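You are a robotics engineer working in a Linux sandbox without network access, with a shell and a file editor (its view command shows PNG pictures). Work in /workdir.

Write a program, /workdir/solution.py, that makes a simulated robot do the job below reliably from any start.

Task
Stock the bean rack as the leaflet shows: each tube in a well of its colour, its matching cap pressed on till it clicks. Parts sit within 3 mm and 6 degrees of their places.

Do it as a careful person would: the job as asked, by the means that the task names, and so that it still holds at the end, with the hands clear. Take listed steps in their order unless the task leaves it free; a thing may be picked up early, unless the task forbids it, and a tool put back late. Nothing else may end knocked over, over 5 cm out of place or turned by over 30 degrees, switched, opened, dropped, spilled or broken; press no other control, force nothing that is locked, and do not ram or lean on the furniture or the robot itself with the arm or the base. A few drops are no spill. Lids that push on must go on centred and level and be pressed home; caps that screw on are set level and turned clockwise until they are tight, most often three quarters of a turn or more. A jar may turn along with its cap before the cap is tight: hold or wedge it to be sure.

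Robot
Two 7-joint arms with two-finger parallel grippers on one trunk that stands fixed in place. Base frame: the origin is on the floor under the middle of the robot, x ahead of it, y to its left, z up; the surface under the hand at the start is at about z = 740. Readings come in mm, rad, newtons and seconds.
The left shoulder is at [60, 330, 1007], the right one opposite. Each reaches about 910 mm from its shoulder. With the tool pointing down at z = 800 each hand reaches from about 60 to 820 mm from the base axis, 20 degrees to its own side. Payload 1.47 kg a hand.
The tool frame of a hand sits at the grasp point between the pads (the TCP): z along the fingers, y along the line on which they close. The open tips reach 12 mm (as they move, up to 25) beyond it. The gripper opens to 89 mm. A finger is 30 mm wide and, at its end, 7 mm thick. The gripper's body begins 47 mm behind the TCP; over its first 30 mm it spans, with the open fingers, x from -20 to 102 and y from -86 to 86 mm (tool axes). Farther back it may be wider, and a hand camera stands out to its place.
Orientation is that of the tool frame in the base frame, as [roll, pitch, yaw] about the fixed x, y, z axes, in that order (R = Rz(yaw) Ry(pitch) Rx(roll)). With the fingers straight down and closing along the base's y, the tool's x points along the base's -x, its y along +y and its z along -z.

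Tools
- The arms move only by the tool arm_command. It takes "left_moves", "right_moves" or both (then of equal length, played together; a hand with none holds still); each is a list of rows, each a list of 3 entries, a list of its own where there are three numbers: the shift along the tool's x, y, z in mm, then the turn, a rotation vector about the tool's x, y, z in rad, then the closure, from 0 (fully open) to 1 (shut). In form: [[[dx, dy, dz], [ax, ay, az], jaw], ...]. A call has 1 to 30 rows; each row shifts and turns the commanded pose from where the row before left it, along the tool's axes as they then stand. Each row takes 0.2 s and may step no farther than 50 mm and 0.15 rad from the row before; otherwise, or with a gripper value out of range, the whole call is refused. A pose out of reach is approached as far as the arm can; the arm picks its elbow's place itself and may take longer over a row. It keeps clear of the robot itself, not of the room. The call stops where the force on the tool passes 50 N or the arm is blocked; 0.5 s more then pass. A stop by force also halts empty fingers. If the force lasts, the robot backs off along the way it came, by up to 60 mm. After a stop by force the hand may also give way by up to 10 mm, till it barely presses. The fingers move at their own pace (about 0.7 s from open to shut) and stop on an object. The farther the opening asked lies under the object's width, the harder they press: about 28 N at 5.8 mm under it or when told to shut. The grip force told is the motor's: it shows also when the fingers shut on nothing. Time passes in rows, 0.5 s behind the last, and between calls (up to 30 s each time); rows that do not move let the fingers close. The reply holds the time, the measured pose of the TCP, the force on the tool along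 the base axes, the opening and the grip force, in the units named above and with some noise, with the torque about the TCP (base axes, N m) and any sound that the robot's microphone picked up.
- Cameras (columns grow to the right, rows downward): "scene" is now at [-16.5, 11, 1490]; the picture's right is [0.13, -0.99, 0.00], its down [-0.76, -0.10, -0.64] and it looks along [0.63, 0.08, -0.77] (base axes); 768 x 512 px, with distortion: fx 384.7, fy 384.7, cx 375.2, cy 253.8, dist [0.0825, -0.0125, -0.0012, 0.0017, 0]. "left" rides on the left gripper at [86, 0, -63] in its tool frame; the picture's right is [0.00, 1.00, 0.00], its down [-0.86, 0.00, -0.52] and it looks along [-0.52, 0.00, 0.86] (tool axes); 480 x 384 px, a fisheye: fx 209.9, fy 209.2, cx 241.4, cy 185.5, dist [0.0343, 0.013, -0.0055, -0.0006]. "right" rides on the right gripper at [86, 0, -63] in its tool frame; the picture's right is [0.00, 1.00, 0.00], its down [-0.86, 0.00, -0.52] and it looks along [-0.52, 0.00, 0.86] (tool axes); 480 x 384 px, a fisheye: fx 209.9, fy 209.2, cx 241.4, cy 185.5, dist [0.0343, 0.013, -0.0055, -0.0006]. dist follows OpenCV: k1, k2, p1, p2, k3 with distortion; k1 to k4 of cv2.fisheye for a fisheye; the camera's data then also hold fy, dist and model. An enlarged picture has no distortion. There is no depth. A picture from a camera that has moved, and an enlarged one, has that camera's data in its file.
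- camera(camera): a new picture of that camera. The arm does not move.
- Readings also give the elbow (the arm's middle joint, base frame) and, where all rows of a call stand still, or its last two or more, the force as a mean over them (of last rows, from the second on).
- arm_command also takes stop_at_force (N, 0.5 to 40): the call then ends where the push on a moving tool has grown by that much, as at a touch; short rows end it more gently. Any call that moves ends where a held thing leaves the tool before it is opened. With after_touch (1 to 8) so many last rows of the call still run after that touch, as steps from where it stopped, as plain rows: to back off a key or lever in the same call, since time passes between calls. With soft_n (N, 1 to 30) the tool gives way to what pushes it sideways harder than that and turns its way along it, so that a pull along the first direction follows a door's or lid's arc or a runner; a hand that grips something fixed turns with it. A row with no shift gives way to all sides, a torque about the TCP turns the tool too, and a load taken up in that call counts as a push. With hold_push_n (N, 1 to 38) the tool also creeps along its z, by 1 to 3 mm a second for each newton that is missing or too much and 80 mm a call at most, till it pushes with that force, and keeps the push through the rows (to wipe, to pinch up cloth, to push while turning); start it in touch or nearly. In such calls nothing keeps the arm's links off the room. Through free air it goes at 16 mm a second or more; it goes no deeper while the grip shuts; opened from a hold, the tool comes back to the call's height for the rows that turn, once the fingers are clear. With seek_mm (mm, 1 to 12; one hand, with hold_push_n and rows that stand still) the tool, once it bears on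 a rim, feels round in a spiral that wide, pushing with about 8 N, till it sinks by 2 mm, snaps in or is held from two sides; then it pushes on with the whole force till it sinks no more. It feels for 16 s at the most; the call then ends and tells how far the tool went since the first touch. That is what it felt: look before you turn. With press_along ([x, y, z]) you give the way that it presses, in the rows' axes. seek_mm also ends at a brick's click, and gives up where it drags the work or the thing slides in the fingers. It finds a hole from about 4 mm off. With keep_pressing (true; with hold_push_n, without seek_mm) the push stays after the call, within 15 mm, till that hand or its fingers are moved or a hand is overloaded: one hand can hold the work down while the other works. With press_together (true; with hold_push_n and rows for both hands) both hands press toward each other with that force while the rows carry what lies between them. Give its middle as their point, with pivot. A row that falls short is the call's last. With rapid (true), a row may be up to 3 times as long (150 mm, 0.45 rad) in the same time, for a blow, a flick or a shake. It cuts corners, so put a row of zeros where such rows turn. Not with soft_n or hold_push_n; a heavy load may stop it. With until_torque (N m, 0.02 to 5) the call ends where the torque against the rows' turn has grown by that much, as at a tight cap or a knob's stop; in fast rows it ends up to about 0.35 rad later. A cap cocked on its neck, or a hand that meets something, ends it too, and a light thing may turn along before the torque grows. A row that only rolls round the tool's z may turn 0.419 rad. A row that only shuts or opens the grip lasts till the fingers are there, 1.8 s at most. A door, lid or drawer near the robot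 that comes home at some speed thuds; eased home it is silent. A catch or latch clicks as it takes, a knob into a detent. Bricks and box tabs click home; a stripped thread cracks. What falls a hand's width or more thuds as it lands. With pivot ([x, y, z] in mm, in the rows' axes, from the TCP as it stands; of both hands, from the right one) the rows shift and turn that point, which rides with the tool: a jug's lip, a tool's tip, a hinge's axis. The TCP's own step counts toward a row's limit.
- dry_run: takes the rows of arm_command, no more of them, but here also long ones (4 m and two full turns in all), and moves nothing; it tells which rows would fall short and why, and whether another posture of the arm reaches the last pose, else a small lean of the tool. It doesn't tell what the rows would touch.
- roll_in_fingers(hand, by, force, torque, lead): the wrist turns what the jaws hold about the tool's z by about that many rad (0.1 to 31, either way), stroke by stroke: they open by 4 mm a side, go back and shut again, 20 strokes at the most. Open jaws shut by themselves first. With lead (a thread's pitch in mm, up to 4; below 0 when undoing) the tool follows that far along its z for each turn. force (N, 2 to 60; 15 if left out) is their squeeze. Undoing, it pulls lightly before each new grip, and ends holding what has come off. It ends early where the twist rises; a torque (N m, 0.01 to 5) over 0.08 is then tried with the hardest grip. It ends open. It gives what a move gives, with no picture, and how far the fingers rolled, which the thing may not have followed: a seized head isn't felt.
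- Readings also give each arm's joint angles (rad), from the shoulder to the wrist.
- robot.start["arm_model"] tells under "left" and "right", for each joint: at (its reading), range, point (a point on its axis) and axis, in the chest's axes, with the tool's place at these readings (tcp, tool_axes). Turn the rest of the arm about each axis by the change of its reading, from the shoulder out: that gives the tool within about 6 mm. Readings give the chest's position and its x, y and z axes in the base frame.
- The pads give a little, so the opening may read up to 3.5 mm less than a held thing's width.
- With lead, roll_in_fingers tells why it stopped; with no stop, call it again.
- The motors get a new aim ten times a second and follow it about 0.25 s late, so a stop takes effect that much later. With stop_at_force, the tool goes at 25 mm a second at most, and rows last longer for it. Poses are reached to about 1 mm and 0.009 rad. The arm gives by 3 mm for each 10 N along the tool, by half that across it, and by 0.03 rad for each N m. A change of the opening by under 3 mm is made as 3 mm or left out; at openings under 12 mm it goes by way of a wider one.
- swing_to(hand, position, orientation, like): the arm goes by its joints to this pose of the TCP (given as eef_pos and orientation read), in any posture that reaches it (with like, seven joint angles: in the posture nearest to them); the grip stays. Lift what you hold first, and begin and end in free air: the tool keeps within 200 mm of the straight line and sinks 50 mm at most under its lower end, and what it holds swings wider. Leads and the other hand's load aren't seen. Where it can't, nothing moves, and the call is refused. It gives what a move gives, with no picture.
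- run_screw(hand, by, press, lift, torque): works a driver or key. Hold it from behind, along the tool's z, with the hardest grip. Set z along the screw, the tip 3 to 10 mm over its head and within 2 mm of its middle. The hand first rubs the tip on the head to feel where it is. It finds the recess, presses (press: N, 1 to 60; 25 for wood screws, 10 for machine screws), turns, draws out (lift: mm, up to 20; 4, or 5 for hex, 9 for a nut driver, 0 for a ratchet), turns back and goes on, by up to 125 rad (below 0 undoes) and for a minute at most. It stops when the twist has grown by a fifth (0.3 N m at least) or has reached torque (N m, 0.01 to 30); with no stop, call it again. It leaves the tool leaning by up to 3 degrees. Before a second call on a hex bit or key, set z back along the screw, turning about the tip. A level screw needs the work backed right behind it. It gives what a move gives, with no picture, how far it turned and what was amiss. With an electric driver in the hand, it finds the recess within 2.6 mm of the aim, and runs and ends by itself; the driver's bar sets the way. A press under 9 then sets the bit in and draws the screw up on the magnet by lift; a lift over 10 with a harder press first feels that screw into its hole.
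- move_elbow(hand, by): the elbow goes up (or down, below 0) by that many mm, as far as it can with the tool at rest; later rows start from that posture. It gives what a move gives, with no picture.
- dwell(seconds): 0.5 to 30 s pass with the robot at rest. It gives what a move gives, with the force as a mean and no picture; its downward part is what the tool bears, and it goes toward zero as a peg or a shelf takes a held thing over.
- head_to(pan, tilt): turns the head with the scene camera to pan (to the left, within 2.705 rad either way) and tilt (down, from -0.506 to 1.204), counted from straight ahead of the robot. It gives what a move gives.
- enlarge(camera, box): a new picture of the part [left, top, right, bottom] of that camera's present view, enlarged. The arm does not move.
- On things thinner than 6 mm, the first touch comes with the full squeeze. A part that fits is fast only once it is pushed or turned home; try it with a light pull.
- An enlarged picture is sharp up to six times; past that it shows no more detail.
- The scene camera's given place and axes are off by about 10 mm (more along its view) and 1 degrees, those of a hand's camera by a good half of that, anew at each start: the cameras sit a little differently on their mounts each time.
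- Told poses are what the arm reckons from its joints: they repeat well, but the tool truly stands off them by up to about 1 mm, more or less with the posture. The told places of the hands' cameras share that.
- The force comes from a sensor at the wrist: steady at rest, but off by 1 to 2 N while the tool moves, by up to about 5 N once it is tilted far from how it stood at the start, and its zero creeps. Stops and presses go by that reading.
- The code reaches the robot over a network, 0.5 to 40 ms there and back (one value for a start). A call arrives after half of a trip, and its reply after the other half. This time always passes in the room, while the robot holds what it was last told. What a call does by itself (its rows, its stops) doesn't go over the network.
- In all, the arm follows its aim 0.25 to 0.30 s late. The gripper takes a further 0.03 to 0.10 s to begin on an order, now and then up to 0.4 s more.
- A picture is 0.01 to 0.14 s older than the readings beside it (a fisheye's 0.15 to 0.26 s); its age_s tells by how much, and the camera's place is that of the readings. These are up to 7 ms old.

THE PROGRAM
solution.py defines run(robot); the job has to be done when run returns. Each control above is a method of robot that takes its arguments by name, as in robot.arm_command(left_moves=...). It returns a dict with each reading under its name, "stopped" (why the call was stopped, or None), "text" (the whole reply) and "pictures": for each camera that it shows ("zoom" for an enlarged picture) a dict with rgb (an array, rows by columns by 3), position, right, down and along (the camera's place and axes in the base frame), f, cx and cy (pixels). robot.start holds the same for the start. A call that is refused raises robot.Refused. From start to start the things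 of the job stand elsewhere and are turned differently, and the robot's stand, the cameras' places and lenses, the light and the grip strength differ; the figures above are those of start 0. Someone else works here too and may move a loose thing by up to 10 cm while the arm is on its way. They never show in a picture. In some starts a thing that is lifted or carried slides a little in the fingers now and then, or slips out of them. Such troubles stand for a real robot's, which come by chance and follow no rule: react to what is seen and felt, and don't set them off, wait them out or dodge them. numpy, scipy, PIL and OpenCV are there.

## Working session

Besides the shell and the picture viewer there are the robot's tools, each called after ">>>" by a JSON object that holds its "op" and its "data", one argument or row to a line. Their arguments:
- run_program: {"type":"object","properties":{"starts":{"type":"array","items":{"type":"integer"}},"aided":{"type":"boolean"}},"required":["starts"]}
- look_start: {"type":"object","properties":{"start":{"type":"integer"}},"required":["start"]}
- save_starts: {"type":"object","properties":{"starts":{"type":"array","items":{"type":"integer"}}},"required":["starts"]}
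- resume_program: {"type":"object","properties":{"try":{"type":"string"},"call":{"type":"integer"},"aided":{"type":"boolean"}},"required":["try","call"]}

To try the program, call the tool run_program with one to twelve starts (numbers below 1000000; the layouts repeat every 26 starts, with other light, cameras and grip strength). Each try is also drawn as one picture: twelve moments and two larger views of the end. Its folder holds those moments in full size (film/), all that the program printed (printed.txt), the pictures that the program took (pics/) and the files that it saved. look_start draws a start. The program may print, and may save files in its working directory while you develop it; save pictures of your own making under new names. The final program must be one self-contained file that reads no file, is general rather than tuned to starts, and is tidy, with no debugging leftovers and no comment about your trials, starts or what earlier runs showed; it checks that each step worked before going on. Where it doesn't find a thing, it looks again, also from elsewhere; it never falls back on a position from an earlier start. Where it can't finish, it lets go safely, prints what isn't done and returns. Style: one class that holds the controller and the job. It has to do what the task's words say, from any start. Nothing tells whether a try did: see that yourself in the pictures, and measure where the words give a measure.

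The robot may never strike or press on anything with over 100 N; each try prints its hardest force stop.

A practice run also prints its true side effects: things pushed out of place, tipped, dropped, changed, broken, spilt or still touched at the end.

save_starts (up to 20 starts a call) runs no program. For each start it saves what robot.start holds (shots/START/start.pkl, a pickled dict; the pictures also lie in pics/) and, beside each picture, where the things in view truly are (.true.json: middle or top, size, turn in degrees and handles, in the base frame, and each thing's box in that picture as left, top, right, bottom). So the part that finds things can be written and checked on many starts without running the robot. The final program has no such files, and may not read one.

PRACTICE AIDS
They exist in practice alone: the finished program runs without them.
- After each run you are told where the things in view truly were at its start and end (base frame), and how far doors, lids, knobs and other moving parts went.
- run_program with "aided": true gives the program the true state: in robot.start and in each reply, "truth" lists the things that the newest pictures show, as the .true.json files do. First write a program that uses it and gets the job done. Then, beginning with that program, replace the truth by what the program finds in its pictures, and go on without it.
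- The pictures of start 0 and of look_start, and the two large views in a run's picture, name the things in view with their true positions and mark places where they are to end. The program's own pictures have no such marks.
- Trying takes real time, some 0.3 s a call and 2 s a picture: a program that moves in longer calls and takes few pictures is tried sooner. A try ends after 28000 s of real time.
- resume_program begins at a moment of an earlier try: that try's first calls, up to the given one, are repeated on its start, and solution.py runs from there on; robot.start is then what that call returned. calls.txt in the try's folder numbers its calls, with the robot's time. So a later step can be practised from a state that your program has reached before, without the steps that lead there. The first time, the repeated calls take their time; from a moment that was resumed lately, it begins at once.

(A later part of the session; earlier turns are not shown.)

```bash
cd /workdir/dev && cat src/00_head.py src/10_camera.py
```

```text
"""Stock the bean rack as its leaflet shows.

The leaflet's order: the outer, then the inner tubes of the high row, their caps in the same order,
the tubes of the low row, their caps, the mister and last the funnel.

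Lengths are in mm and poses in the base frame. A part is a body of revolution, placed by the middle
of its underside (base) and the unit vector towards its top (axis).
"""
from contextlib import suppress
from functools import reduce
from itertools import combinations, compress, islice, pairwise, product
from types import SimpleNamespace as Record

import cv2
import numpy as np
from scipy.optimize import least_squares
from scipy.spatial.transform import Rotation

UP = np.array([0.0, 0.0, 1.0])
SIDE = {"left": 1, "right": -1}
COLOURS = ("red", "green", "blue")

# The furniture and the rack. The rack's x runs along it, its y towards the high row.
TABLE_Z = 740.0
BOARD_SIZE, BOARD_HEIGHT = 216.0, 10.0
COLLAR_RADIUS, COLLAR_HEIGHT = 21.5, 10.0
WOOD_RGB = np.array([1.34, 1.0, 0.67])
WORK_AREA = np.array([[x, y, z] for x in (190, 970) for y in (-720, 760) for z in (TABLE_Z, TABLE_Z + 150)])
LEAFLET_AREA = np.array([[x, y, z] for x in (620, 1050) for y in (-480, 480) for z in (TABLE_Z, TABLE_Z + 340)])
LEAFLET_WIDTH, LEAFLET_LEAN = 423.0, np.radians(29.5)
RACK_HALF = np.array([138.0, 56.0])
HIGH_TIER, LOW_TIER, WELL_DEPTH = 46.0, 28.0, 18.0
WELLS = np.array([[54.0 * (i - 1.5), 28.0, HIGH_TIER] for i in range(4)]
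                 + [[54.0 * (i - 2), -28.0, LOW_TIER] for i in range(5)])
RINGED_WELLS = (0, 1, 2, 3, 5, 6, 7)
RING_MIDDLES, RING_RADII = WELLS[list(RINGED_WELLS)], (17.0, 21.9)
RACK_LEEWAY, RACK_OPENING = (46.0, np.radians(28)), 72.0
STEPS = (("tube", (0, 3)), ("tube", (1, 2)), ("cap", (0, 3)), ("cap", (1, 2)),
         ("tube", (5, 6, 7)), ("cap", (5, 6, 7)), ("mister", (4,)), ("funnel", (8,)))
SEATS = [(kind, well) for kind, wells in STEPS for well in wells]
CAP_OVERLAP = 11.5
PRESS_GAP, PUSH_GAP, HARDEST_PRESS = 6.0, 7.0, 43.0
TRIES = 6

# The parts. profile: its corners (height, radius); slope: that of its axis when it lies on its side;
# solid: cylinders (from, to, radius) that enclose it; grips: those that it is taken by; mark: the one that it is
# measured by; skin: cones (from, radius, to, radius, look, weight) that it is recognised by.
# A part without a colour also has rims (height, radius) that show as edges, and a wall's thickness.
SHAPES = {
    "tube": Record(
        height=98.0, profile=[(0, 15.3), (98, 15.3)], slope=0.0,
        solid=[(0, 98, 15.3)], grips=[(14, 98, 15.0)], mark=(47.9, 66.1, 15.2),
        skin=[(48, 15.3, 66, 15.3, "own", 1.0), (5, 11, 46, 11, "dark", 0.3),
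              (68, 11, 80, 11, "dark", 0.3), (90, 9, 98, 9, "dark", -0.3)]),
    "cap": Record(
        height=17.0, profile=[(0, 18.0), (17, 18.0)], slope=0.0,
        solid=[(0, 17, 18.0)], grips=[(0, 17, 18.0)], mark=(0.0, 16.6, 17.6),
        skin=[(0, 17.6, 17, 17.6, "own", 1.0), (17, 17.6, 17, 0, "own", 1.0), (0, 0, 0, 17.6, "own", 1.0)]),
    "mister": Record(
        height=92.0, profile=[(0, 15.0), (57, 15.0), (65, 9.5), (80, 9.5), (81, 6.5), (92, 6.5)], slope=0.0,
        solid=[(0, 63, 15.2), (63, 80, 10.0), (80, 92, 6.5)],
        grips=[(20, 57, 15.0), (66, 80, 9.5)], mark=(25.0, 47.0, 15.2),
        skin=[(25, 15.2, 47, 15.2, "label", 1.0), (0, 15, 25, 15, "amber", 0.7), (47, 15, 57, 15, "amber", 0.7),
              (57, 15, 65, 9.5, "amber", 0.7), (0, 0, 0, 15, "amber", 0.7), (66, 9.5, 80, 9.5, "black", 1.0),
              (81, 6.5, 92, 6.5, "black", 1.0), (80, 9.5, 92, 0, "black", 0.5)],
        rims=[(0.4, 14.8), (25, 15.2), (47, 15.2), (91.8, 6.3)], wall=16.0),
    "funnel": Record(
        height=46.0, profile=[(0, 15.0), (22, 15.0), (38, 25.0), (46, 25.0)], slope=0.263,
        solid=[(0, 24, 15.0), (24, 31, 20.0), (31, 46, 25.0)],
        grips=[(38, 46, 25.0), (1, 20, 15.0)], mark=(46.0, 46.0, 25.0),
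        skin=[(46, 25, 46, 21, "mirror", 2.0), (46, 21, 46, 0, "grey", 0.3), (0, 15, 22, 15, "mirror", 0.8),
              (22, 15, 38, 25, "mirror", 0.8), (38, 25, 46, 25, "mirror", 0.8)],
        rims=[(46, 25.0), (46, 22.5), (0, 15.0), (0, 12.5)], wall=2.5),
}
TELLING_LOOKS = {**dict.fromkeys(COLOURS, ("tube", "cap")),
                 "label": ("mister",), "amber": ("mister",), "grey": ("funnel",)}

# The hand, in its tool frame.
CAMERA_AT = np.array([86.0, 0.0, -63.0])
CAMERA_AXES = np.array([[0.0, -0.857, -0.515], [1.0, 0.0, 0.0], [0.0, -0.515, 0.857]])
CLEAR_SIGHT = np.array([-0.242, 0.0, 0.970])
FULL_OPENING = 88.8
FINGER_PLAY = 8.0
# Boxes (x, y and z from and to). A finger's are measured outward from its pad and from its tip.
FINGER_BOXES = [(-16, 16, 0, 7.3, -39.5, 0), (-8.5, 8.5, 7.3, 14.3, -46, -8.5), (-14.5, 14.5, 4, 17.5, -53, -39.5),
                (-10, 10, 17, 26, -60, -45), (-10, 10, 26, 35, -68, -53), (-7, 7, 35, 51, -80, -63)]
BODY_BOXES = [(-22, 30, -52, 52, -77, -47), (-37, 37, -52, 52, -150, -77), (-56, -33, -25, 25, -120, -83),
              (76, 107, -14, 14, -90, -57), (36, 80, -6, 6, -125, -80), (-50, 50, -50, 50, -185, -150),
              (-40, 40, -40, 40, -310, -185)]
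LEANS = np.radians([0, *np.kron([10, 20, 32, 45, 55, 70, 90, 110, 124, 135, 148, 160, 172], [1, -1])])
STEEPEST_TILT = np.radians(60)
FULL_STRETCH, WRIST_BEHIND, WRIST_ASIDE = 636.0, 250.0, 67.0
FINGERS_DOWN = np.diag([1.0, -1.0, -1.0])

# The left arm; the right one is its mirror image. Views are offsets of the hand's camera from what it looks at.
SHOULDER = np.array([60.0, 330.0, 1007.0])
PARKING = np.array([330.0, 520.0, 1030.0])
CRUISING_Z, CARRYING_Z, NEAREST_CARRY_X = TABLE_Z + 135, TABLE_Z + 40, 390.0
GENTLE_STEP = (20.0, 0.12)
UP_AND_IN = np.array([0.0, -0.8, 0.0, 0.4, 0.0, 0.0, 0.0])
HEAD_TILT = 0.86
CALIBRATION_VIEWS = ((-60, 130, 290, 1.2), (-140, 0, 210, 0.0), (-90, -110, 260, -1.2), (-60, 140, 340, 0.0))
SURVEY_VIEWS = ((-110, -220, 330), (-90, 240, 330))

# Heights of everything on the table are mapped in 1 mm cells, widened by each of these margins.
MAP_ORIGIN, MAP_SHAPE = np.array([100.0, -850.0]), (1020, 1700)
MARGINS = (1, 3, 6, 10, 22)
MARGIN_COSTS = np.array([np.inf, 4.0, 1.5, 0.5, 0.0])


def unit(vector):
    vector = np.asarray(vector, float)
    return vector / np.maximum(np.linalg.norm(vector, axis=-1, keepdims=True), 1e-9)


def turn(rotation_vector):
    return Rotation.from_rotvec(rotation_vector).as_matrix()


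def angle_between(a, b):
    return np.arccos(np.clip(np.sum(unit(a) * unit(b), axis=-1), -1, 1))


def shortest_turn(a, b):
    """The rotation that takes direction a to direction b."""
    return turn(unit(np.cross(a, b)) * angle_between(a, b)[..., None])


def frame_along(axis):
    """Axes (columns) whose z is the given direction and whose y is level."""
    y = unit(np.cross(UP, axis) + [0.0, 1e-7, 0.0])
    return np.stack([np.cross(y, axis), y, axis], axis=-1)


def circle(count, start=0.0, span=2 * np.pi):
    """Unit vectors in the xy plane, spread evenly over an arc."""
    angles = start + span * (np.arange(count) + 0.5) / count
    return np.column_stack([np.cos(angles), np.sin(angles), np.zeros(count)])


def box_points(boxes, spacing):
    """Points on the surfaces of boxes."""
    clouds = []
    for box in np.reshape(boxes, (-1, 3, 2)):
        ticks = [np.linspace(low, high, int(np.ceil((high - low) / spacing)) + 1) for low, high in box]
        grid = np.array(list(product(*ticks)))
        clouds.append(grid[np.any((grid == box[:, 0]) | (grid == box[:, 1]), axis=1)])
    return np.vstack(clouds)


def sample(image, pixels):
    """Bilinear values of an image at pixels of any shape (..., 2); NaN outside it."""
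    flat = np.nan_to_num(pixels, nan=-9).reshape(-1, 2).clip(-9, 3e4).astype(np.float32)
    grid = np.pad(flat, ((0, -len(flat) % 1024), (0, 0))).reshape(-1, 1024, 2)
    values = cv2.remap(image, grid, None, cv2.INTER_LINEAR, borderValue=(np.nan,) * 4)
    return values.reshape(-1, *image.shape[2:])[:len(flat)].reshape(*pixels.shape[:-1], *image.shape[2:])


class BeanRackStocker:
    """Sees, plans and moves. A failed action raises RuntimeError, and its step is then tried afresh."""

    def __init__(self, robot):
        self.robot = robot
        self.reading = dict(robot.start)
        self.random = np.random.default_rng(1)
        self.lenses = dict(robot.start["pictures"])
        self.mount = {camera: np.zeros(6) for camera in ("scene", *SIDE)}
        self.gains = {}
        self.jaw = {hand: 0.0 for hand in SIDE}
        self.clicks = 0
        self.held = {hand: None for hand in SIDE}
        self.parked = set()
        self.rack = None
        self.rack_home = None
        self.leaflet = None
        self.boards = []
        self.collars = []
        self.bare_table = None
        self.loose = []
        self.stocked = {}
        self.clicked = set()
        self.setbacks = 0

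    def call(self, control, **arguments):
        reply = getattr(self.robot, control)(**arguments)
        self.reading.update(reply)
        self.clicks += any(line.startswith("heard") and ("snap" in line or "click" in line)
                           for line in reply["text"].splitlines())
        return reply

    def pose(self, hand):
        axes = Rotation.from_euler("xyz", self.reading[hand + "_orientation"]).as_matrix()
        return np.array(self.reading[hand + "_eef_pos"]), axes

    # ------------------------------------------------------------------ pictures

    def told_camera(self, camera):
        if camera in SIDE:
            position, axes = self.pose(camera)
            return position + axes @ CAMERA_AT, axes @ CAMERA_AXES
        lens = self.lenses[camera]
        return lens["position"], np.column_stack([lens["right"], lens["down"], lens["along"]])

    def true_camera(self, camera, told):
        """A camera's place and axes, with the error of its mount taken out."""
        position, axes = told
        return position + axes @ self.mount[camera][:3], axes @ turn(self.mount[camera][3:])

    def lens_box(self, camera, low, high):
        """The box of the distorted picture whose enlargement covers these undistorted directions."""
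        lens = self.lenses[camera]
        grid = np.stack(np.meshgrid(*np.linspace(low, high, 7).T), axis=-1).reshape(-1, 2)
        matrix = np.array([[lens["f"], 0, lens["cx"]], [0, lens["fy"], lens["cy"]], [0, 0, 1]])
        if lens["model"] == "fisheye":
            pixels = cv2.fisheye.distortPoints(grid[None], matrix, lens["dist"])
        else:
            rays = np.column_stack([grid, np.ones(len(grid))])
            pixels = cv2.projectPoints(rays, np.zeros(3), np.zeros(3), matrix, lens["dist"])[0]
        u, v = np.moveaxis(pixels.reshape(7, 7, 2), 2, 0)
        size = np.array(lens["rgb"].shape[1::-1])
        first = np.clip([u[:, 0].max() - 2, v[0].max() - 2], 0, size - 12)
        last = np.clip([u[:, -1].min() + 2, v[-1].min() + 2], first + 12, size)
        return [float(edge) for edge in (*first, *last)]

    def look(self, camera, points, tiles=(1, 1)):
        """An undistorted view that shows the points, pieced together from enlarged pictures."""
        self.call("dwell", seconds=0.5)
        position, axes = self.true_camera(camera, self.told_camera(camera))
        seen = (points - position) @ axes
        field = np.array([1.3, 1.1] if camera in SIDE else [0.92, 0.62])
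        directions = np.clip(seen[:, :2] / np.maximum(seen[:, 2:], 1.0), -field, field)
        low, high = directions.min(axis=0), directions.max(axis=0)
        step = (high - low) / tiles
        pictures = []
        for index in np.ndindex(*tiles):
            box = self.lens_box(camera, low + step * index, low + step * index + step)
            pictures.append(self.call("enlarge", camera=camera, box=box)["pictures"]["zoom"])
        picture = pictures[0] if len(pictures) == 1 else self.stitch(pictures, low, high)
        return self.make_view(camera, picture)

    @staticmethod
    def stitch(pictures, low, high):
        """Blend enlarged pictures of one camera, which share their axes, into one."""
        f = np.median([picture["f"] for picture in pictures])
        size = tuple(int(extent) + 2 for extent in (high - low) * f)
        centre = -low * f
        total, weights = np.zeros((*size[::-1], 3), np.float32), np.zeros(size[::-1], np.float32)
        for picture in pictures:
            scale = f / picture["f"]
            shift = centre - scale * np.array([picture["cx"], picture["cy"]])
            warp = np.column_stack([np.eye(2) * scale, shift])
            rows, columns = (np.minimum(np.arange(n), np.arange(n)[::-1]) for n in picture["rgb"].shape[:2])
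            weight = cv2.warpAffine(np.minimum.outer(rows, columns).astype(np.float32), warp, size)
            total += weight[..., None] * cv2.warpAffine(picture["rgb"], warp, size, borderMode=cv2.BORDER_REPLICATE)
            weights += weight
        rgb = np.where(weights[..., None] > 0, total / np.maximum(weights, 1e-6)[..., None], np.nan)
        return dict(pictures[-1], rgb=rgb, f=f, cx=centre[0], cy=centre[1])

    def make_view(self, camera, picture):
        """A view balanced in colour and brightness on the table's wood, as this camera first saw it."""
        rgb = picture["rgb"].astype(np.float32)
        if camera not in self.gains:
            pixels = rgb[::4, ::4].reshape(-1, 3)
            warmth = (pixels[:, 0] - pixels[:, 2]) / (pixels[:, 0] + pixels[:, 2] + 1)
            wood = pixels[(np.abs(warmth - 0.34) < 0.14) & (pixels[:, 1] > 0.62 * pixels[:, 0])]
            self.gains[camera] = 130 * WOOD_RGB / np.median(wood, axis=0)
        told = picture["position"], np.column_stack([picture["right"], picture["down"], picture["along"]])
        return Record(camera=camera, told=told, f=picture["f"], centre=np.array([picture["cx"], picture["cy"]]),
                      rgb=cv2.GaussianBlur(rgb * self.gains[camera].astype(np.float32), (0, 0), 0.6), maps={})

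    def eye(self, view):
        return self.true_camera(view.camera, view.told)[0]

    def project(self, view, points):
        position, axes = self.true_camera(view.camera, view.told)
        seen = (points - position) @ axes
        return seen[..., :2] / np.maximum(seen[..., 2:], 1e-3) * view.f + view.centre

    def shows(self, view, point):
        """Whether a point and what lies within 20 mm of it are in a view."""
        pixels = self.project(view, point + np.vstack([np.eye(3), -np.eye(3)]) * 20)
        return bool(np.isfinite(sample(view.rgb, pixels)).all())

    def rays(self, view, pixels):
        axes = self.true_camera(view.camera, view.told)[1]
        flat = (np.asarray(pixels, float) - view.centre) / view.f
        return unit(np.concatenate([flat, np.ones_like(flat[..., :1])], axis=-1) @ axes.T)

    def at_height(self, view, pixels, z):
        eye, rays = self.eye(view), self.rays(view, pixels)
        return eye + rays * (z - eye[2]) / np.minimum(rays[..., 2:], -1e-3)

    def pixels_per_mm(self, view, point):
        position, axes = self.true_camera(view.camera, view.told)
        return view.f / max((point - position) @ axes[:, 2], 20.0)

    def cue(self, view, look):
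        """How much each pixel has a certain look, from -1 to 1."""
        if look not in view.maps:
            self.remember(view, look, np.clip(self.raw_cue(view, look), -1, 1))
        return view.maps[look]

    @staticmethod
    def remember(view, key, image):
        """Keep an image that was derived from a view, along with the last few before it."""
        view.maps = dict([*view.maps.items(), (key, image)][-4:])

    def raw_cue(self, view, look):
        red, green, blue = np.moveaxis(view.rgb, 2, 0)
        if look == "any":
            return np.log(view.rgb / 130 + 0.2) / 2
        if look == "red":
            return ((red - green - np.abs(green - blue)) / (red + 25) - 0.34) / 0.2
        if look == "green":
            return ((green - np.maximum(red, blue)) / (green + 20) - 0.03) / 0.2
        if look == "blue":
            return ((blue - np.maximum(red, green)) / (blue + 20) - 0.13) / 0.2
        if look == "ring":
            return reduce(np.maximum, (self.raw_cue(view, colour) for colour in COLOURS))
        light = (red + green + blue) / 3
        warmth = (red - blue) / (red + blue + 8)
        if look == "amber":
            return np.minimum((warmth - 0.5) / 0.1, -self.raw_cue(view, "red"))
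        if look == "board":
            return np.minimum((green / (red + 1) - 0.805) / 0.03, (warmth - 0.17) / 0.04)
        if look == "grey":
            return np.minimum((0.19 - warmth) / 0.08, 0.3 - 4 * self.raw_cue(view, "ring"))
        if look == "shade":
            return -np.log((light + 10) / 110) / 2
        if look == "label":
            return reduce(np.minimum, [(0.25 - warmth) / 0.08, (light - 70) / 25, 0.3 - 4 * self.raw_cue(view, "ring")])
        if look == "black":
            return np.minimum((0.25 - warmth) / 0.1, (85 - light) / 25)
        size = int(45 * self.pixels_per_mm(view, self.at_height(view, np.array(light.shape[::-1]) / 2, TABLE_Z))) | 1
        around = cv2.morphologyEx(cv2.blur(np.nan_to_num(light), (5, 5)), cv2.MORPH_CLOSE, np.ones((size, size)))
        return (0.68 - light / (around + 1)) / 0.15

    def covered(self, view, bodies):
        """The mask of pixels that show any of the convex bodies, each given by its corners."""
        mask = np.zeros(view.rgb.shape[:2], np.uint8)
        position, axes = self.true_camera(view.camera, view.told)
        for corners in bodies:
            corners = corners[(corners - position) @ axes[:, 2] > 15]
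            if len(corners) > 2:
                cv2.fillConvexPoly(mask, cv2.convexHull(self.project(view, corners).round().astype(np.int32)), 1)
        return mask > 0

    # ------------------------------------------------------------------ fitting outlines to edges

    def trace(self, view, points, tangents, outwards, look, reach):
        """Seek the edge beside each outline point, up to reach mm away, where a look ends.

        Returns the points, the normal of the plane through the eye and the edge, each point's distance
        to that plane and whether an edge was there."""
        normals = unit(np.cross(points - self.eye(view), tangents))
        normals *= np.sign(np.sum(normals * outwards, axis=1, keepdims=True))
        step = max(0.5 / self.pixels_per_mm(view, points.mean(axis=0)), reach / 40)
        offsets = np.arange(-round(reach / step) - 5, round(reach / step) + 6) * step
        pixels = self.project(view, points[:, None] + normals[:, None] * offsets[:, None])
        profile = sample(self.cue(view, look), pixels)
        drop = np.nan_to_num(profile[:, :-8] - profile[:, 8:])
        drop = np.abs(drop).max(axis=2) if look == "any" else drop
        rows, peak = np.arange(len(points)), np.argmax(drop * (1 - 0.3 * (offsets[4:-4] / reach) ** 2), axis=1)
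        least_drop = 0.07 if look in ("shade", "any") else 0.6
        found = (drop[rows, peak] > least_drop) & (peak > 0) & (peak < drop.shape[1] - 1)
        window = peak[:, None] + np.arange(9)
        colours = np.nan_to_num(sample(view.rgb, pixels[rows[:, None], window]))
        slope = np.einsum("nkc,nc->nk", np.diff(colours, axis=1), colours[:, -1] - colours[:, 0])
        slope = np.maximum(slope - 0.25 * slope.max(axis=1, keepdims=True), 0) + 1e-9
        return points, normals, np.sum(slope * (offsets[window[:, 1:]] - step / 2), axis=1) / slope.sum(axis=1), found

    def fit(self, views, outline_of, origin, axes, slack, reaches, slack_axes=np.eye(3)):
        """Move a body's frame till its outline lies on the edges in the views.

        outline_of(origin, axes, eye) gives the pieces of the outline; slack is the expected error of the
        first guess (three shifts, three turns). Also returns the share of the outline on an edge in each view."""
        first_origin, first_axes, shares = origin, axes, []
        basis = np.kron(np.eye(2), slack_axes)
        stiffness = basis / np.square(slack) @ basis.T
        for reach in reaches:
            traces = [(index, self.trace(view, *piece, reach)) for index, view in enumerate(views)
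                      for piece in outline_of(origin, axes, self.eye(view)) if len(piece[0])]
            owners = np.concatenate([np.full(len(trace[0]), index) for index, trace in traces])
            points, normals, misses, found = (np.concatenate(column) for column in zip(*(t for _, t in traces)))
            jacobian = np.hstack([normals, np.cross(points - origin, normals)])
            moved = np.concatenate([origin - first_origin, Rotation.from_matrix(axes @ first_axes.T).as_rotvec()])
            trust = found * np.array([1.0 if view.camera in SIDE else 0.15 for view in views])[owners]
            change = np.zeros(6)
            for scale in (reach, reach / 2, reach / 4, reach / 4):
                weights = trust / (1 + ((misses - jacobian @ change) / scale) ** 2) ** 2 / (0.3 + scale) ** 2
                change = np.linalg.solve((jacobian.T * weights) @ jacobian + stiffness,
                                         (jacobian.T * weights) @ misses - stiffness @ moved)
            origin, axes = origin + change[:3], turn(change[3:]) @ axes
            on_edge = found & (np.abs(misses - jacobian @ change) < 0.55 * reach)
            shares = np.bincount(owners, on_edge) / np.bincount(owners)
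        return origin, axes, shares
```

```bash
cd /workdir/dev && cat src/60_job.py
```

```text
    # ------------------------------------------------------------------ looking around

    def get_ready(self):
        """Find the rack and the leaflet, and calibrate all three cameras on the rack's rings."""
        for hand in SIDE:
            self.park(hand)
        self.call("head_to", pan=0.1 * self.random.normal() * min(self.setbacks, 1), tilt=HEAD_TILT)
        self.lenses["scene"] = self.call("camera", camera="scene")["pictures"]["scene"]
        self.rack = self.leaflet = None
        self.find_rack(self.look("scene", WORK_AREA, (3, 2)))
        backdrop = self.look("scene", LEAFLET_AREA)
        self.find_leaflet(backdrop)
        middle = self.rack.origin + UP * LOW_TIER
        sightings = [self.rings_seen(self.look("scene", middle + circle(16) * 170))]
        for hand, side in SIDE.items():
            for x, y, z, yaw in CALIBRATION_VIEWS:
                view = self.look_from(hand, middle, [x, y * side, z], self.bearing(hand, middle) + yaw * side, 135)
                sightings.append(self.rings_seen(view))
        self.calibrate(list(filter(None, sightings)))
        self.rack_home = Record(origin=self.rack.origin, along=self.rack.axes[:, 0])
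        self.find_leaflet(backdrop)

    def overview(self):
        """See the whole table with the scene camera: where the rack stands and where the table is bare."""
        for hand in SIDE:
            self.park(hand)
        view = self.look("scene", WORK_AREA, (3, 2))
        try:
            self.follow_rack(view, 0.5)
        except RuntimeError:
            self.find_rack(view)
        self.map_bare_table(self.look("scene", WORK_AREA * [0.6, 1, 1]))
        return view

    def survey(self):
        """Look over the table with empty hands, each half with the scene camera and twice with its hand's."""
        self.empty_hands()
        overview = self.overview()
        halves = {hand: [] for hand in SIDE}
        for hand, side in SIDE.items():
            middle = self.rack.origin + [20, 290 * side, 30]
            for offset in np.array(SURVEY_VIEWS) * [1, side, 1]:
                yaw = 0.7 * self.bearing(hand, middle + offset)
                halves[hand].append(self.look_from(hand, middle, offset, yaw, 300))
        self.map_boards([overview, *halves["left"], *halves["right"]])
        for hand in SIDE:
            self.find_parts([overview, *halves.pop(hand)])
        self.seek_missing(overview)
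        for cap in self.loose:
            if cap.kind == "cap" and abs(cap.axis[2]) > 0.99:
                self.collars = [collar for collar in self.collars if np.linalg.norm(collar - cap.base[:2]) > 34]

    def missing_seat(self):
        """The seat of a part that is neither stocked, held nor known to lie about, or None."""
        known = [self.name(part) for part in filter(None, [*self.loose, *self.stocked.values(), *self.held.values()])]
        for kind, well in SEATS:
            seat = Record(kind=kind, colour=self.rack.colours.get(well))
            if self.name(seat) not in known:
                return seat
            known.remove(self.name(seat))
        return None

    def seek_missing(self, overview):
        """Look closely where the overview shows the look of a missing part, and then on and round the rack."""
        visited = []
        while (seat := self.missing_seat()) and len(visited) < 4:
            look = seat.colour or {"mister": "amber", "funnel": "grey"}[seat.kind]
            explained = self.covered(overview, [self.hull_points(part, 3) for part in self.loose])
            blobs = self.blobs(overview, (self.free_cue(overview, look) > 0) & ~explained)
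            low, high = (self.at_height(overview, blobs, TABLE_Z + height) for height in (20, 55))
            upon = self.on_rack([[-70, 0, 55], [70, 0, 55]])
            behind = self.on_rack(circle(6) * (RACK_HALF[0], RACK_HALF[1] + 40, 0) + UP * 20)
            beside = self.rack.origin + self.random.normal(size=(2, 3)) * [90, 250, 0] + UP * 20
            spots = [*np.where(self.rack_distance(high)[:, None] < 0, high, low),
                     *self.random.permutation([*upon, *behind, *beside])]
            spots = [spot for spot in spots if all(np.linalg.norm(spot - other) > 70 for other in visited)]
            spot = next(filter(self.over_table, spots), behind[0])
            visited.append(spot)
            self.find_parts([overview, *self.look_closely(self.near_hand(spot), spot, seat)])

    def look_closely(self, hand, target, part=None):
        """Two near views of a place, from either side of the way to the hand's shoulder."""
        yaw = self.bearing(hand, target)
        offsets = [turn(UP * (yaw + side)) @ [-150, 0, 235] for side in (-1, 1)]
        return [self.look_from(hand, target, offset, yaw, 125, part) for offset in offsets]

    def look_at_well(self, hand, well, points):
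        """A view of the points and of the rings round a well, from where the hand is."""
        return self.look(hand, np.vstack([points, self.on_rack(WELLS[well] + circle(12) * 85)]), (2, 2))

    def inspect(self, hand, part):
        """Measure a loose part and its neighbours from near by."""
        place = self.mark_middle(part)
        self.find_parts(self.look_closely(hand, place, part))
        for other in self.loose:
            if self.name(other) == self.name(part) and np.linalg.norm(self.mark_middle(other) - place) < 25:
                return other
        raise RuntimeError(f"the {self.name(part)} is no longer where it was")

    def measure_held(self, hand, view):
        """Measure how the part sits in the fingers. Returns whether it has slid."""
        (position, axes), expected = self.pose(hand), self.held_part(hand)
        snug, loose = [2, 0.6, 2, 0.004, 0.012, 0.004], [8, 0.6, 8, 0.004, 0.2, 0.004]
        part = self.measure(expected, [view], snug, (3, 2, 1), axes)
        if part.shares[0] < 0.62 or np.linalg.norm(part.base - expected.base) > 2.2:
            views = [view, self.look("scene", self.hull_points(expected, 40))]
            pads, guesses = position + 10 * axes[:, 2], [self.measure(expected, views, snug, (3, 2, 1.5), axes)]
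            for angle, sag in product(np.radians([0, -15, 15, -35, 35]), (0, 10)):
                twist = turn(axes[:, 1] * angle)
                guess = self.posed(expected, pads + twist @ (expected.base - pads) - UP * sag, twist @ expected.axis)
                guesses.append(self.measure(guess, views, loose, (9, 6, 4, 2, 1.5), axes))
            merits = [guess.shares @ [1, 0.5] - 0.7 * angle_between(guess.axis, expected.axis) for guess in guesses]
            best = guesses[np.argmax(merits) * (max(merits) > merits[0] + 0.08)]
            part = part if best is guesses[0] or best.shares[0] < 0.55 else best
        if part.shares[0] < 0.4:
            return False
        width = self.held[hand].width
        self.held[hand] = self.within(part, position, axes)
        self.held[hand].width = width
        return np.linalg.norm(part.base - expected.base) > 3.5 or angle_between(part.axis, expected.axis) > 0.03

    def seen_at(self, seat, views):
        """The part as the views show it upright in its seat, or None if it is not there."""
        part = self.measure(seat, views, [2, 2, 1, 0.004, 0.004, 0.004], (4, 3, 2, 1.5))
        return part if part.shares.max() > 0.4 and np.linalg.norm(part.base - seat.base) < 4 else None

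    # ------------------------------------------------------------------ handling

    def choose(self, seat):
        """Plan the next move towards filling a seat: of a part that belongs there, or of one that blocks it."""
        def awkwardness(part):
            cost = min(self.taking_cost(part, self.terrain(without=part)), 9)
            urgency = 14 * (self.rack_distance(self.hull_points(part)).min() < 15) / max(self.setbacks, 1)
            return cost - urgency + part.base[0] / 100 - 3 * part.axis[2] + 1.5 * self.setbacks * self.random.random()

        parts = sorted((part for part in self.loose if self.name(part) == self.name(seat)), key=awkwardness)
        if not parts:
            raise RuntimeError(f"no {self.name(seat)} in view")
        gaps = [min(self.distance_to(other, self.hull_points(part)).min() for part in parts) for other in self.loose]
        blockers = [self.loose[index] for index in np.argsort(gaps)[len(parts):] if gaps[index] < 70]
        for part, goal in [(part, seat) for part in parts] + [(part, None) for part in blockers]:
            if plan := self.plan_push(part) or self.plan_move(part, goal):
                hand = plan.hand
                break
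        else:
            part, goal, hand = parts[0], seat, self.near_hand(parts[0].base)
        part = self.inspect(hand, part)
        if plan := self.plan_push(part) or self.plan_move(part, goal):
            return plan
        raise RuntimeError(f"no room to take a {self.name(seat)}")

    def sight(self, hand, part, terrain):
        """A loose part as the hand's camera sees it from where it is, or as expected if it is hidden there."""
        view = self.look(hand, self.hull_points(part, 15))
        seen = self.measure(part, [view], [1.5, 1.5, 0.3, 0.002, 0.002, 0.01], (4, 3, 2, 1.5))
        edges = np.vstack([piece[0] for piece in self.outline(part, part.base, part.axis, self.eye(view))])
        missing = seen.shares[0] < 0.25 * self.in_plain_sight(view, edges).mean() - 0.05 - 0.1 * self.setbacks
        hidden = self.hidden(terrain, self.mark_middle(part), self.eye(view)[None])[0]
        if missing and not hidden and self.mark_in_sight(self.within(part, *self.pose(hand))):
            raise RuntimeError(f"the {self.name(part)} is no longer where it was")
        return seen if seen.shares[0] > 0.45 else part

    def lower(self, hand, position, axes):
        """Go down gently to a pose. Returns whether nothing was in the way."""
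        if self.steer(hand, position, axes, tolerance=0.8, step=3, stop_at_force=4):
            self.glide(hand, UP * 1.2)
        return self.pose(hand)[0][2] < position[2] + 3.7

    def take(self, plan):
        """Go down to a part, looking at it twice on the way, grip it and lift it."""
        hand, seen, terrain = plan.hand, plan.part, self.terrain(without=plan.part)
        self.travel(hand, plan.position + UP * plan.lift, plan.axes)
        self.open_to(hand, plan.grasp.width + FINGER_PLAY)
        for height in (22, 0):
            seen = self.sight(hand, seen, terrain)
            position = plan.position + self.mark_middle(seen) - self.mark_middle(plan.part)
            if height:
                self.steer(hand, position + UP * (plan.lift - 15), plan.axes, tolerance=1)
            if not self.lower(hand, position + UP * height, plan.axes):
                raise RuntimeError(f"the fingers met something on their way to the {self.name(seen)}")
        self.open_to(hand, 0)
        if abs(self.reading[hand + "_grip_width"] - plan.grasp.width) > 3.5:
            self.open_to(hand, plan.grasp.width + FINGER_PLAY)
            raise RuntimeError(f"the fingers did not close on the {self.name(seen)}")
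        held = self.within(seen, *self.pose(hand))
        self.held[hand] = self.posed(held, held.base * [1, 0, 1], held.axis * [1, 0, 1])
        self.held[hand].width = plan.grasp.width
        self.loose = [other for other in self.loose if other is not plan.part]
        self.rise(hand)

    def push(self, plan):
        """Slide a lying part along the table with the shut fingers."""
        hand = plan.hand
        self.travel(hand, plan.position + UP * 60, plan.axes)
        self.open_to(hand, 0)
        self.steer(hand, plan.position + UP * 60, plan.axes, tolerance=1)
        if not self.lower(hand, plan.position, plan.axes):
            raise RuntimeError(f"the fingers met something on their way to the {self.name(plan.part)}")
        blocked = self.glide(hand, plan.shift, step=2, stop_at_force=6)
        self.glide(hand, -unit(plan.shift) * PUSH_GAP, step=4)
        self.loose = [plan.goal if other is plan.part else other for other in self.loose]
        plan.goal.support = 0.5
        self.rise(hand)
        if blocked:
            raise RuntimeError(f"the {self.name(plan.part)} does not slide")

    def carry(self, hand, goal):
        """Bring the held part over its goal, allowing for any slide in the fingers. Returns how to put it."""
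        for _ in range(3):
            put = self.plan_putting(hand, goal)
            if not put:
                break
            self.travel(hand, put.position + UP * put.lift, put.axes)
            if not self.measure_held(hand, self.look(hand, self.hull_points(self.held_part(hand), 12))):
                return put
        raise RuntimeError(f"the {self.name(goal)} cannot be put down as it is held")

    def let_go(self, hand):
        opening = self.reading[hand + "_grip_width"] + FINGER_PLAY
        self.held[hand] = None
        self.open_to(hand, opening)

    def set_down(self, hand, goal, axes):
        """Lower the held part to a pose on the table below it, and let it go where it touches."""
        if not self.steer(hand, goal.base + UP * 14, axes, self.held[hand].base, tolerance=2, step=5, stop_at_force=4):
            self.glide(hand, -UP * 130, step=1.5, stop_at_force=3)
        if self.held_part(hand).base[2] > goal.base[2] + 25 * max(self.setbacks - 1, 1):
            raise RuntimeError("something is in the way under the part")
        self.let_go(hand)
        self.loose.append(goal)
        goal.support = 0.5
        self.rise(hand)

    def empty_hands(self):
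        """Put what the hands hold on the bare table: standing, lying, or at a pinch as it hangs."""
        for hand in SIDE:
            if self.held[hand] and self.setbacks == 2:
                self.overview()
            if held := self.held[hand]:
                spots = self.table_spots(held)
                spot = next((spot for spot in spots if self.plan_putting(hand, spot)), None)
                if spot and self.setbacks < 4:
                    axes = self.carry(hand, spot).axes
                else:
                    axes = turn(UP * self.bearing(hand, spots[0].base)) @ FINGERS_DOWN
                    spot = self.laid(held, spots[0].base, axes @ held.axis)
                    self.travel(hand, spot.base - axes @ held.base, axes)
                self.set_down(hand, spot, axes)

    def draw_rack_near(self):
        """Slide the empty rack towards the robot if its last wells could not be filled where it stands."""
        for _ in range(3):
            for shift, angle in self.rack_moves():
                if not shift.any():
                    return
                if plan := self.plan_draw(shift, angle):
                    break
            else:
                return
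            hand, (start, end), (axes, end_axes) = plan.hand, plan.positions, plan.axes
            self.travel(hand, start + UP * 60, axes)
            self.open_to(hand, RACK_OPENING)
            self.follow_rack(self.look(hand, self.rack_corners()))
            if not self.lower(hand, start, axes):
                raise RuntimeError("the fingers met something on their way to the rack")
            self.open_to(hand, 0)
            self.glide(hand, end - start, end_axes, step=1.5, stop_at_force=25)
            self.open_to(hand, RACK_OPENING)
            self.glide(hand, UP * 50, step=10)
            self.survey()

    def aim(self, hand, kind, well):
        """The seat as the hand's camera sees it beside the part that is held over it; None if the part has slid."""
        view = self.look_at_well(hand, well, self.hull_points(self.held_part(hand), 5))
        if self.measure_held(hand, view):
            return None
        height = self.follow_rack(view)
        seat = self.seat(kind, well)
        seat.base[2] += height
        if kind == "cap":
            foot = seat.base - UP * (SHAPES["tube"].height - CAP_OVERLAP)
            tube = Record(kind="tube", colour=seat.colour, base=foot, axis=UP)
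            seat.base += self.measure(tube, [view], [0.7, 0.7, 0.2, 1e-4, 1e-4, 1e-4], (2, 1.5, 1)).base - tube.base
        return seat

    def feel_in(self, hand, seat, put):
        """Nudge the held part down lightly, letting the opening's chamfer lead it. Returns whether it went in."""
        rim = seat.base + UP * (CAP_OVERLAP if seat.kind == "cap" else WELL_DEPTH)
        for spread in (0, 0.3 + 0.2 * self.setbacks):
            above = rim + self.random.normal(size=3) * [spread, spread, 0] + UP * 3.5
            self.steer(hand, above, put.axes, self.held[hand].base, tolerance=0.35, step=3)
            for force in (2.5, 3.5, 4.5):
                self.glide(hand, UP * (rim[2] - 6 - self.held_part(hand).base[2]), step=0.7, stop_at_force=force)
                if (height := self.held_part(hand).base[2]) < rim[2] - 3.8:
                    self.glide(hand, UP * (seat.base[2] + put.short - 1 - height), step=1.5, stop_at_force=4)
                    return True
            self.glide(hand, UP * 5)
        return False

    def put_in(self, hand, kind, well):
        """Put the held part in its seat and see that it sits there."""
        for _ in range(4):
            put = self.carry(hand, self.seat(kind, well))
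            self.follow_rack(self.look(hand, self.on_rack(WELLS[well] + circle(12) * 130)))
            above = self.seat(kind, well).base + UP * (WELL_DEPTH + 18)
            if self.steer(hand, above, put.axes, self.held[hand].base, tolerance=1, step=5, stop_at_force=4):
                raise RuntimeError(f"something is in the way of well {well}")
            if (seat := self.aim(hand, kind, well)) and self.feel_in(hand, seat, put):
                break
        else:
            raise RuntimeError(f"the {kind} does not go in at well {well}")
        self.let_go(hand)
        self.stocked[kind, well] = self.within(self.seat(kind, well), self.rack.origin, self.rack.axes)
        self.clicked.discard(well)
        self.rise(hand)
        self.confirm(hand, kind, well)

    def confirm(self, hand, kind, well, near=True):
        """See that a part sits in its seat: from where the hand is, if that is near, or from two other places."""
        seat, part = self.seat(kind, well), None
        if near:
            view = self.look_at_well(hand, well, self.hull_points(seat, 10))
            self.follow_rack(view)
            part = self.seen_at(self.seat(kind, well), [view])
        part = part or self.seen_at(self.seat(kind, well), self.look_closely(hand, self.mark_middle(seat)))
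        if not part:
            del self.stocked[kind, well]
            raise RuntimeError(f"the {self.name(seat)} is not in its seat")
        self.stocked[kind, well].base[:2] = self.within(part, self.rack.origin, self.rack.axes).base[:2]

    def press(self, well):
        """Press a cap home with the shut fingers' tips, harder and harder till it clicks."""
        cap = self.seat("cap", well)
        plan = self.plan_press(cap)
        hand = plan.hand
        self.travel(hand, plan.position + UP * plan.lift, plan.axes)
        self.open_to(hand, 0)
        seen = self.seen_at(cap, [self.look(hand, self.hull_points(cap, 15))])
        if not seen:
            self.confirm(hand, "cap", well)
            self.travel(hand, plan.position + UP * plan.lift, plan.axes)
        position = plan.position + ((seen or self.seat("cap", well)).base - cap.base) * [1, 1, 0]
        self.steer(hand, position, plan.axes, step=15)
        at_rest = self.call("dwell", seconds=0.5)[hand + "_ft_force"][2]
        self.glide(hand, -UP * (PRESS_GAP + 3), step=1.5)
        shifts = []
        for _ in range(20):
            push = self.reading[hand + "_ft_force"][2] - at_rest
            if self.clicks or push > HARDEST_PRESS - 1.5:
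                break
            shifts.append((position - self.pose(hand)[0]) * [0.9, 0.9, 0] - UP * min(3.5, 0.3 * (HARDEST_PRESS - push)))
            if self.glide(hand, shifts[-1]):
                break
        self.glide(hand, UP * 2 - sum(shifts, np.zeros(3)), step=6)
        self.rise(hand)
        if not self.clicks:
            raise RuntimeError(f"the {self.name(cap)} did not click")
        self.clicks = 0
        self.clicked.add(well)

    # ------------------------------------------------------------------ the job

    def done(self, kind, well):
        return (kind, well) in self.stocked and (kind != "cap" or well in self.clicked)

    def stock(self, kind, well):
        """Bring a part to its seat, by way of the table where that takes a new grip, and press a cap home."""
        for _ in range(8):
            seat = self.seat(kind, well)
            for part in self.loose:
                seated = np.linalg.norm(part.base - seat.base) < 5 and part.axis[2] > 0.995
                if seated and self.name(part) == self.name(seat):
                    self.stocked[kind, well] = self.within(seat, self.rack.origin, self.rack.axes)
                    self.loose = [other for other in self.loose if other is not part]
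            if (kind, well) in self.stocked:
                break
            plan = self.choose(seat)
            if not plan.grasp:
                self.push(plan)
                continue
            self.take(plan)
            self.clicks = 0
            if plan.goal is seat:
                self.put_in(plan.hand, kind, well)
            else:
                self.set_down(plan.hand, plan.goal, self.carry(plan.hand, plan.goal).axes)
        if kind == "cap" and (kind, well) in self.stocked and well not in self.clicked:
            self.press(well)
        if not self.done(kind, well):
            raise RuntimeError(f"no way to bring a {kind} to well {well}")

    def review(self):
        """See that the topmost part of every well is still in its seat."""
        for hand in SIDE:
            self.park(hand)
        views = [self.look("scene", self.rack.origin + UP * 60 + circle(16) * 190, (2, 2))]
        self.follow_rack(views[0])
        for kind, well in list(self.stocked):
            seat = self.seat(kind, well)
            if kind != "tube" and not self.seen_at(seat, views):
                with suppress(RuntimeError):
                    self.confirm(self.near_hand(seat.base), kind, well, near=False)

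    def withdraw(self):
        self.empty_hands()
        for hand in SIDE:
            self.park(hand)

    def persist(self, action, *arguments, look_again=True):
        """Try an action till it works, looking over the table anew after each setback."""
        for self.setbacks in range(TRIES):
            try:
                if self.setbacks and look_again:
                    self.survey()
                action(*arguments)
                return True
            except (RuntimeError, ValueError, cv2.error, self.robot.Refused) as trouble:
                print("Setback:", trouble)
        return False

    def run(self):
        if self.persist(self.get_ready, look_again=False) and self.persist(self.survey, look_again=False):
            self.persist(self.draw_rack_near)
            for _ in range(2):
                filled = all(self.done(*seat) or self.persist(self.stock, *seat) for seat in SEATS)
                self.persist(self.review if filled else self.survey, look_again=filled)
                if all(self.done(*seat) for seat in SEATS):
                    break
        self.persist(self.withdraw, look_again=False)
        undone = [f"{kind} at well {well}" for kind, well in SEATS if not self.done(kind, well)]
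        print("Not done: " + ", ".join(undone) if undone else "The rack is stocked.")


def run(robot):
    BeanRackStocker(robot).run()
```

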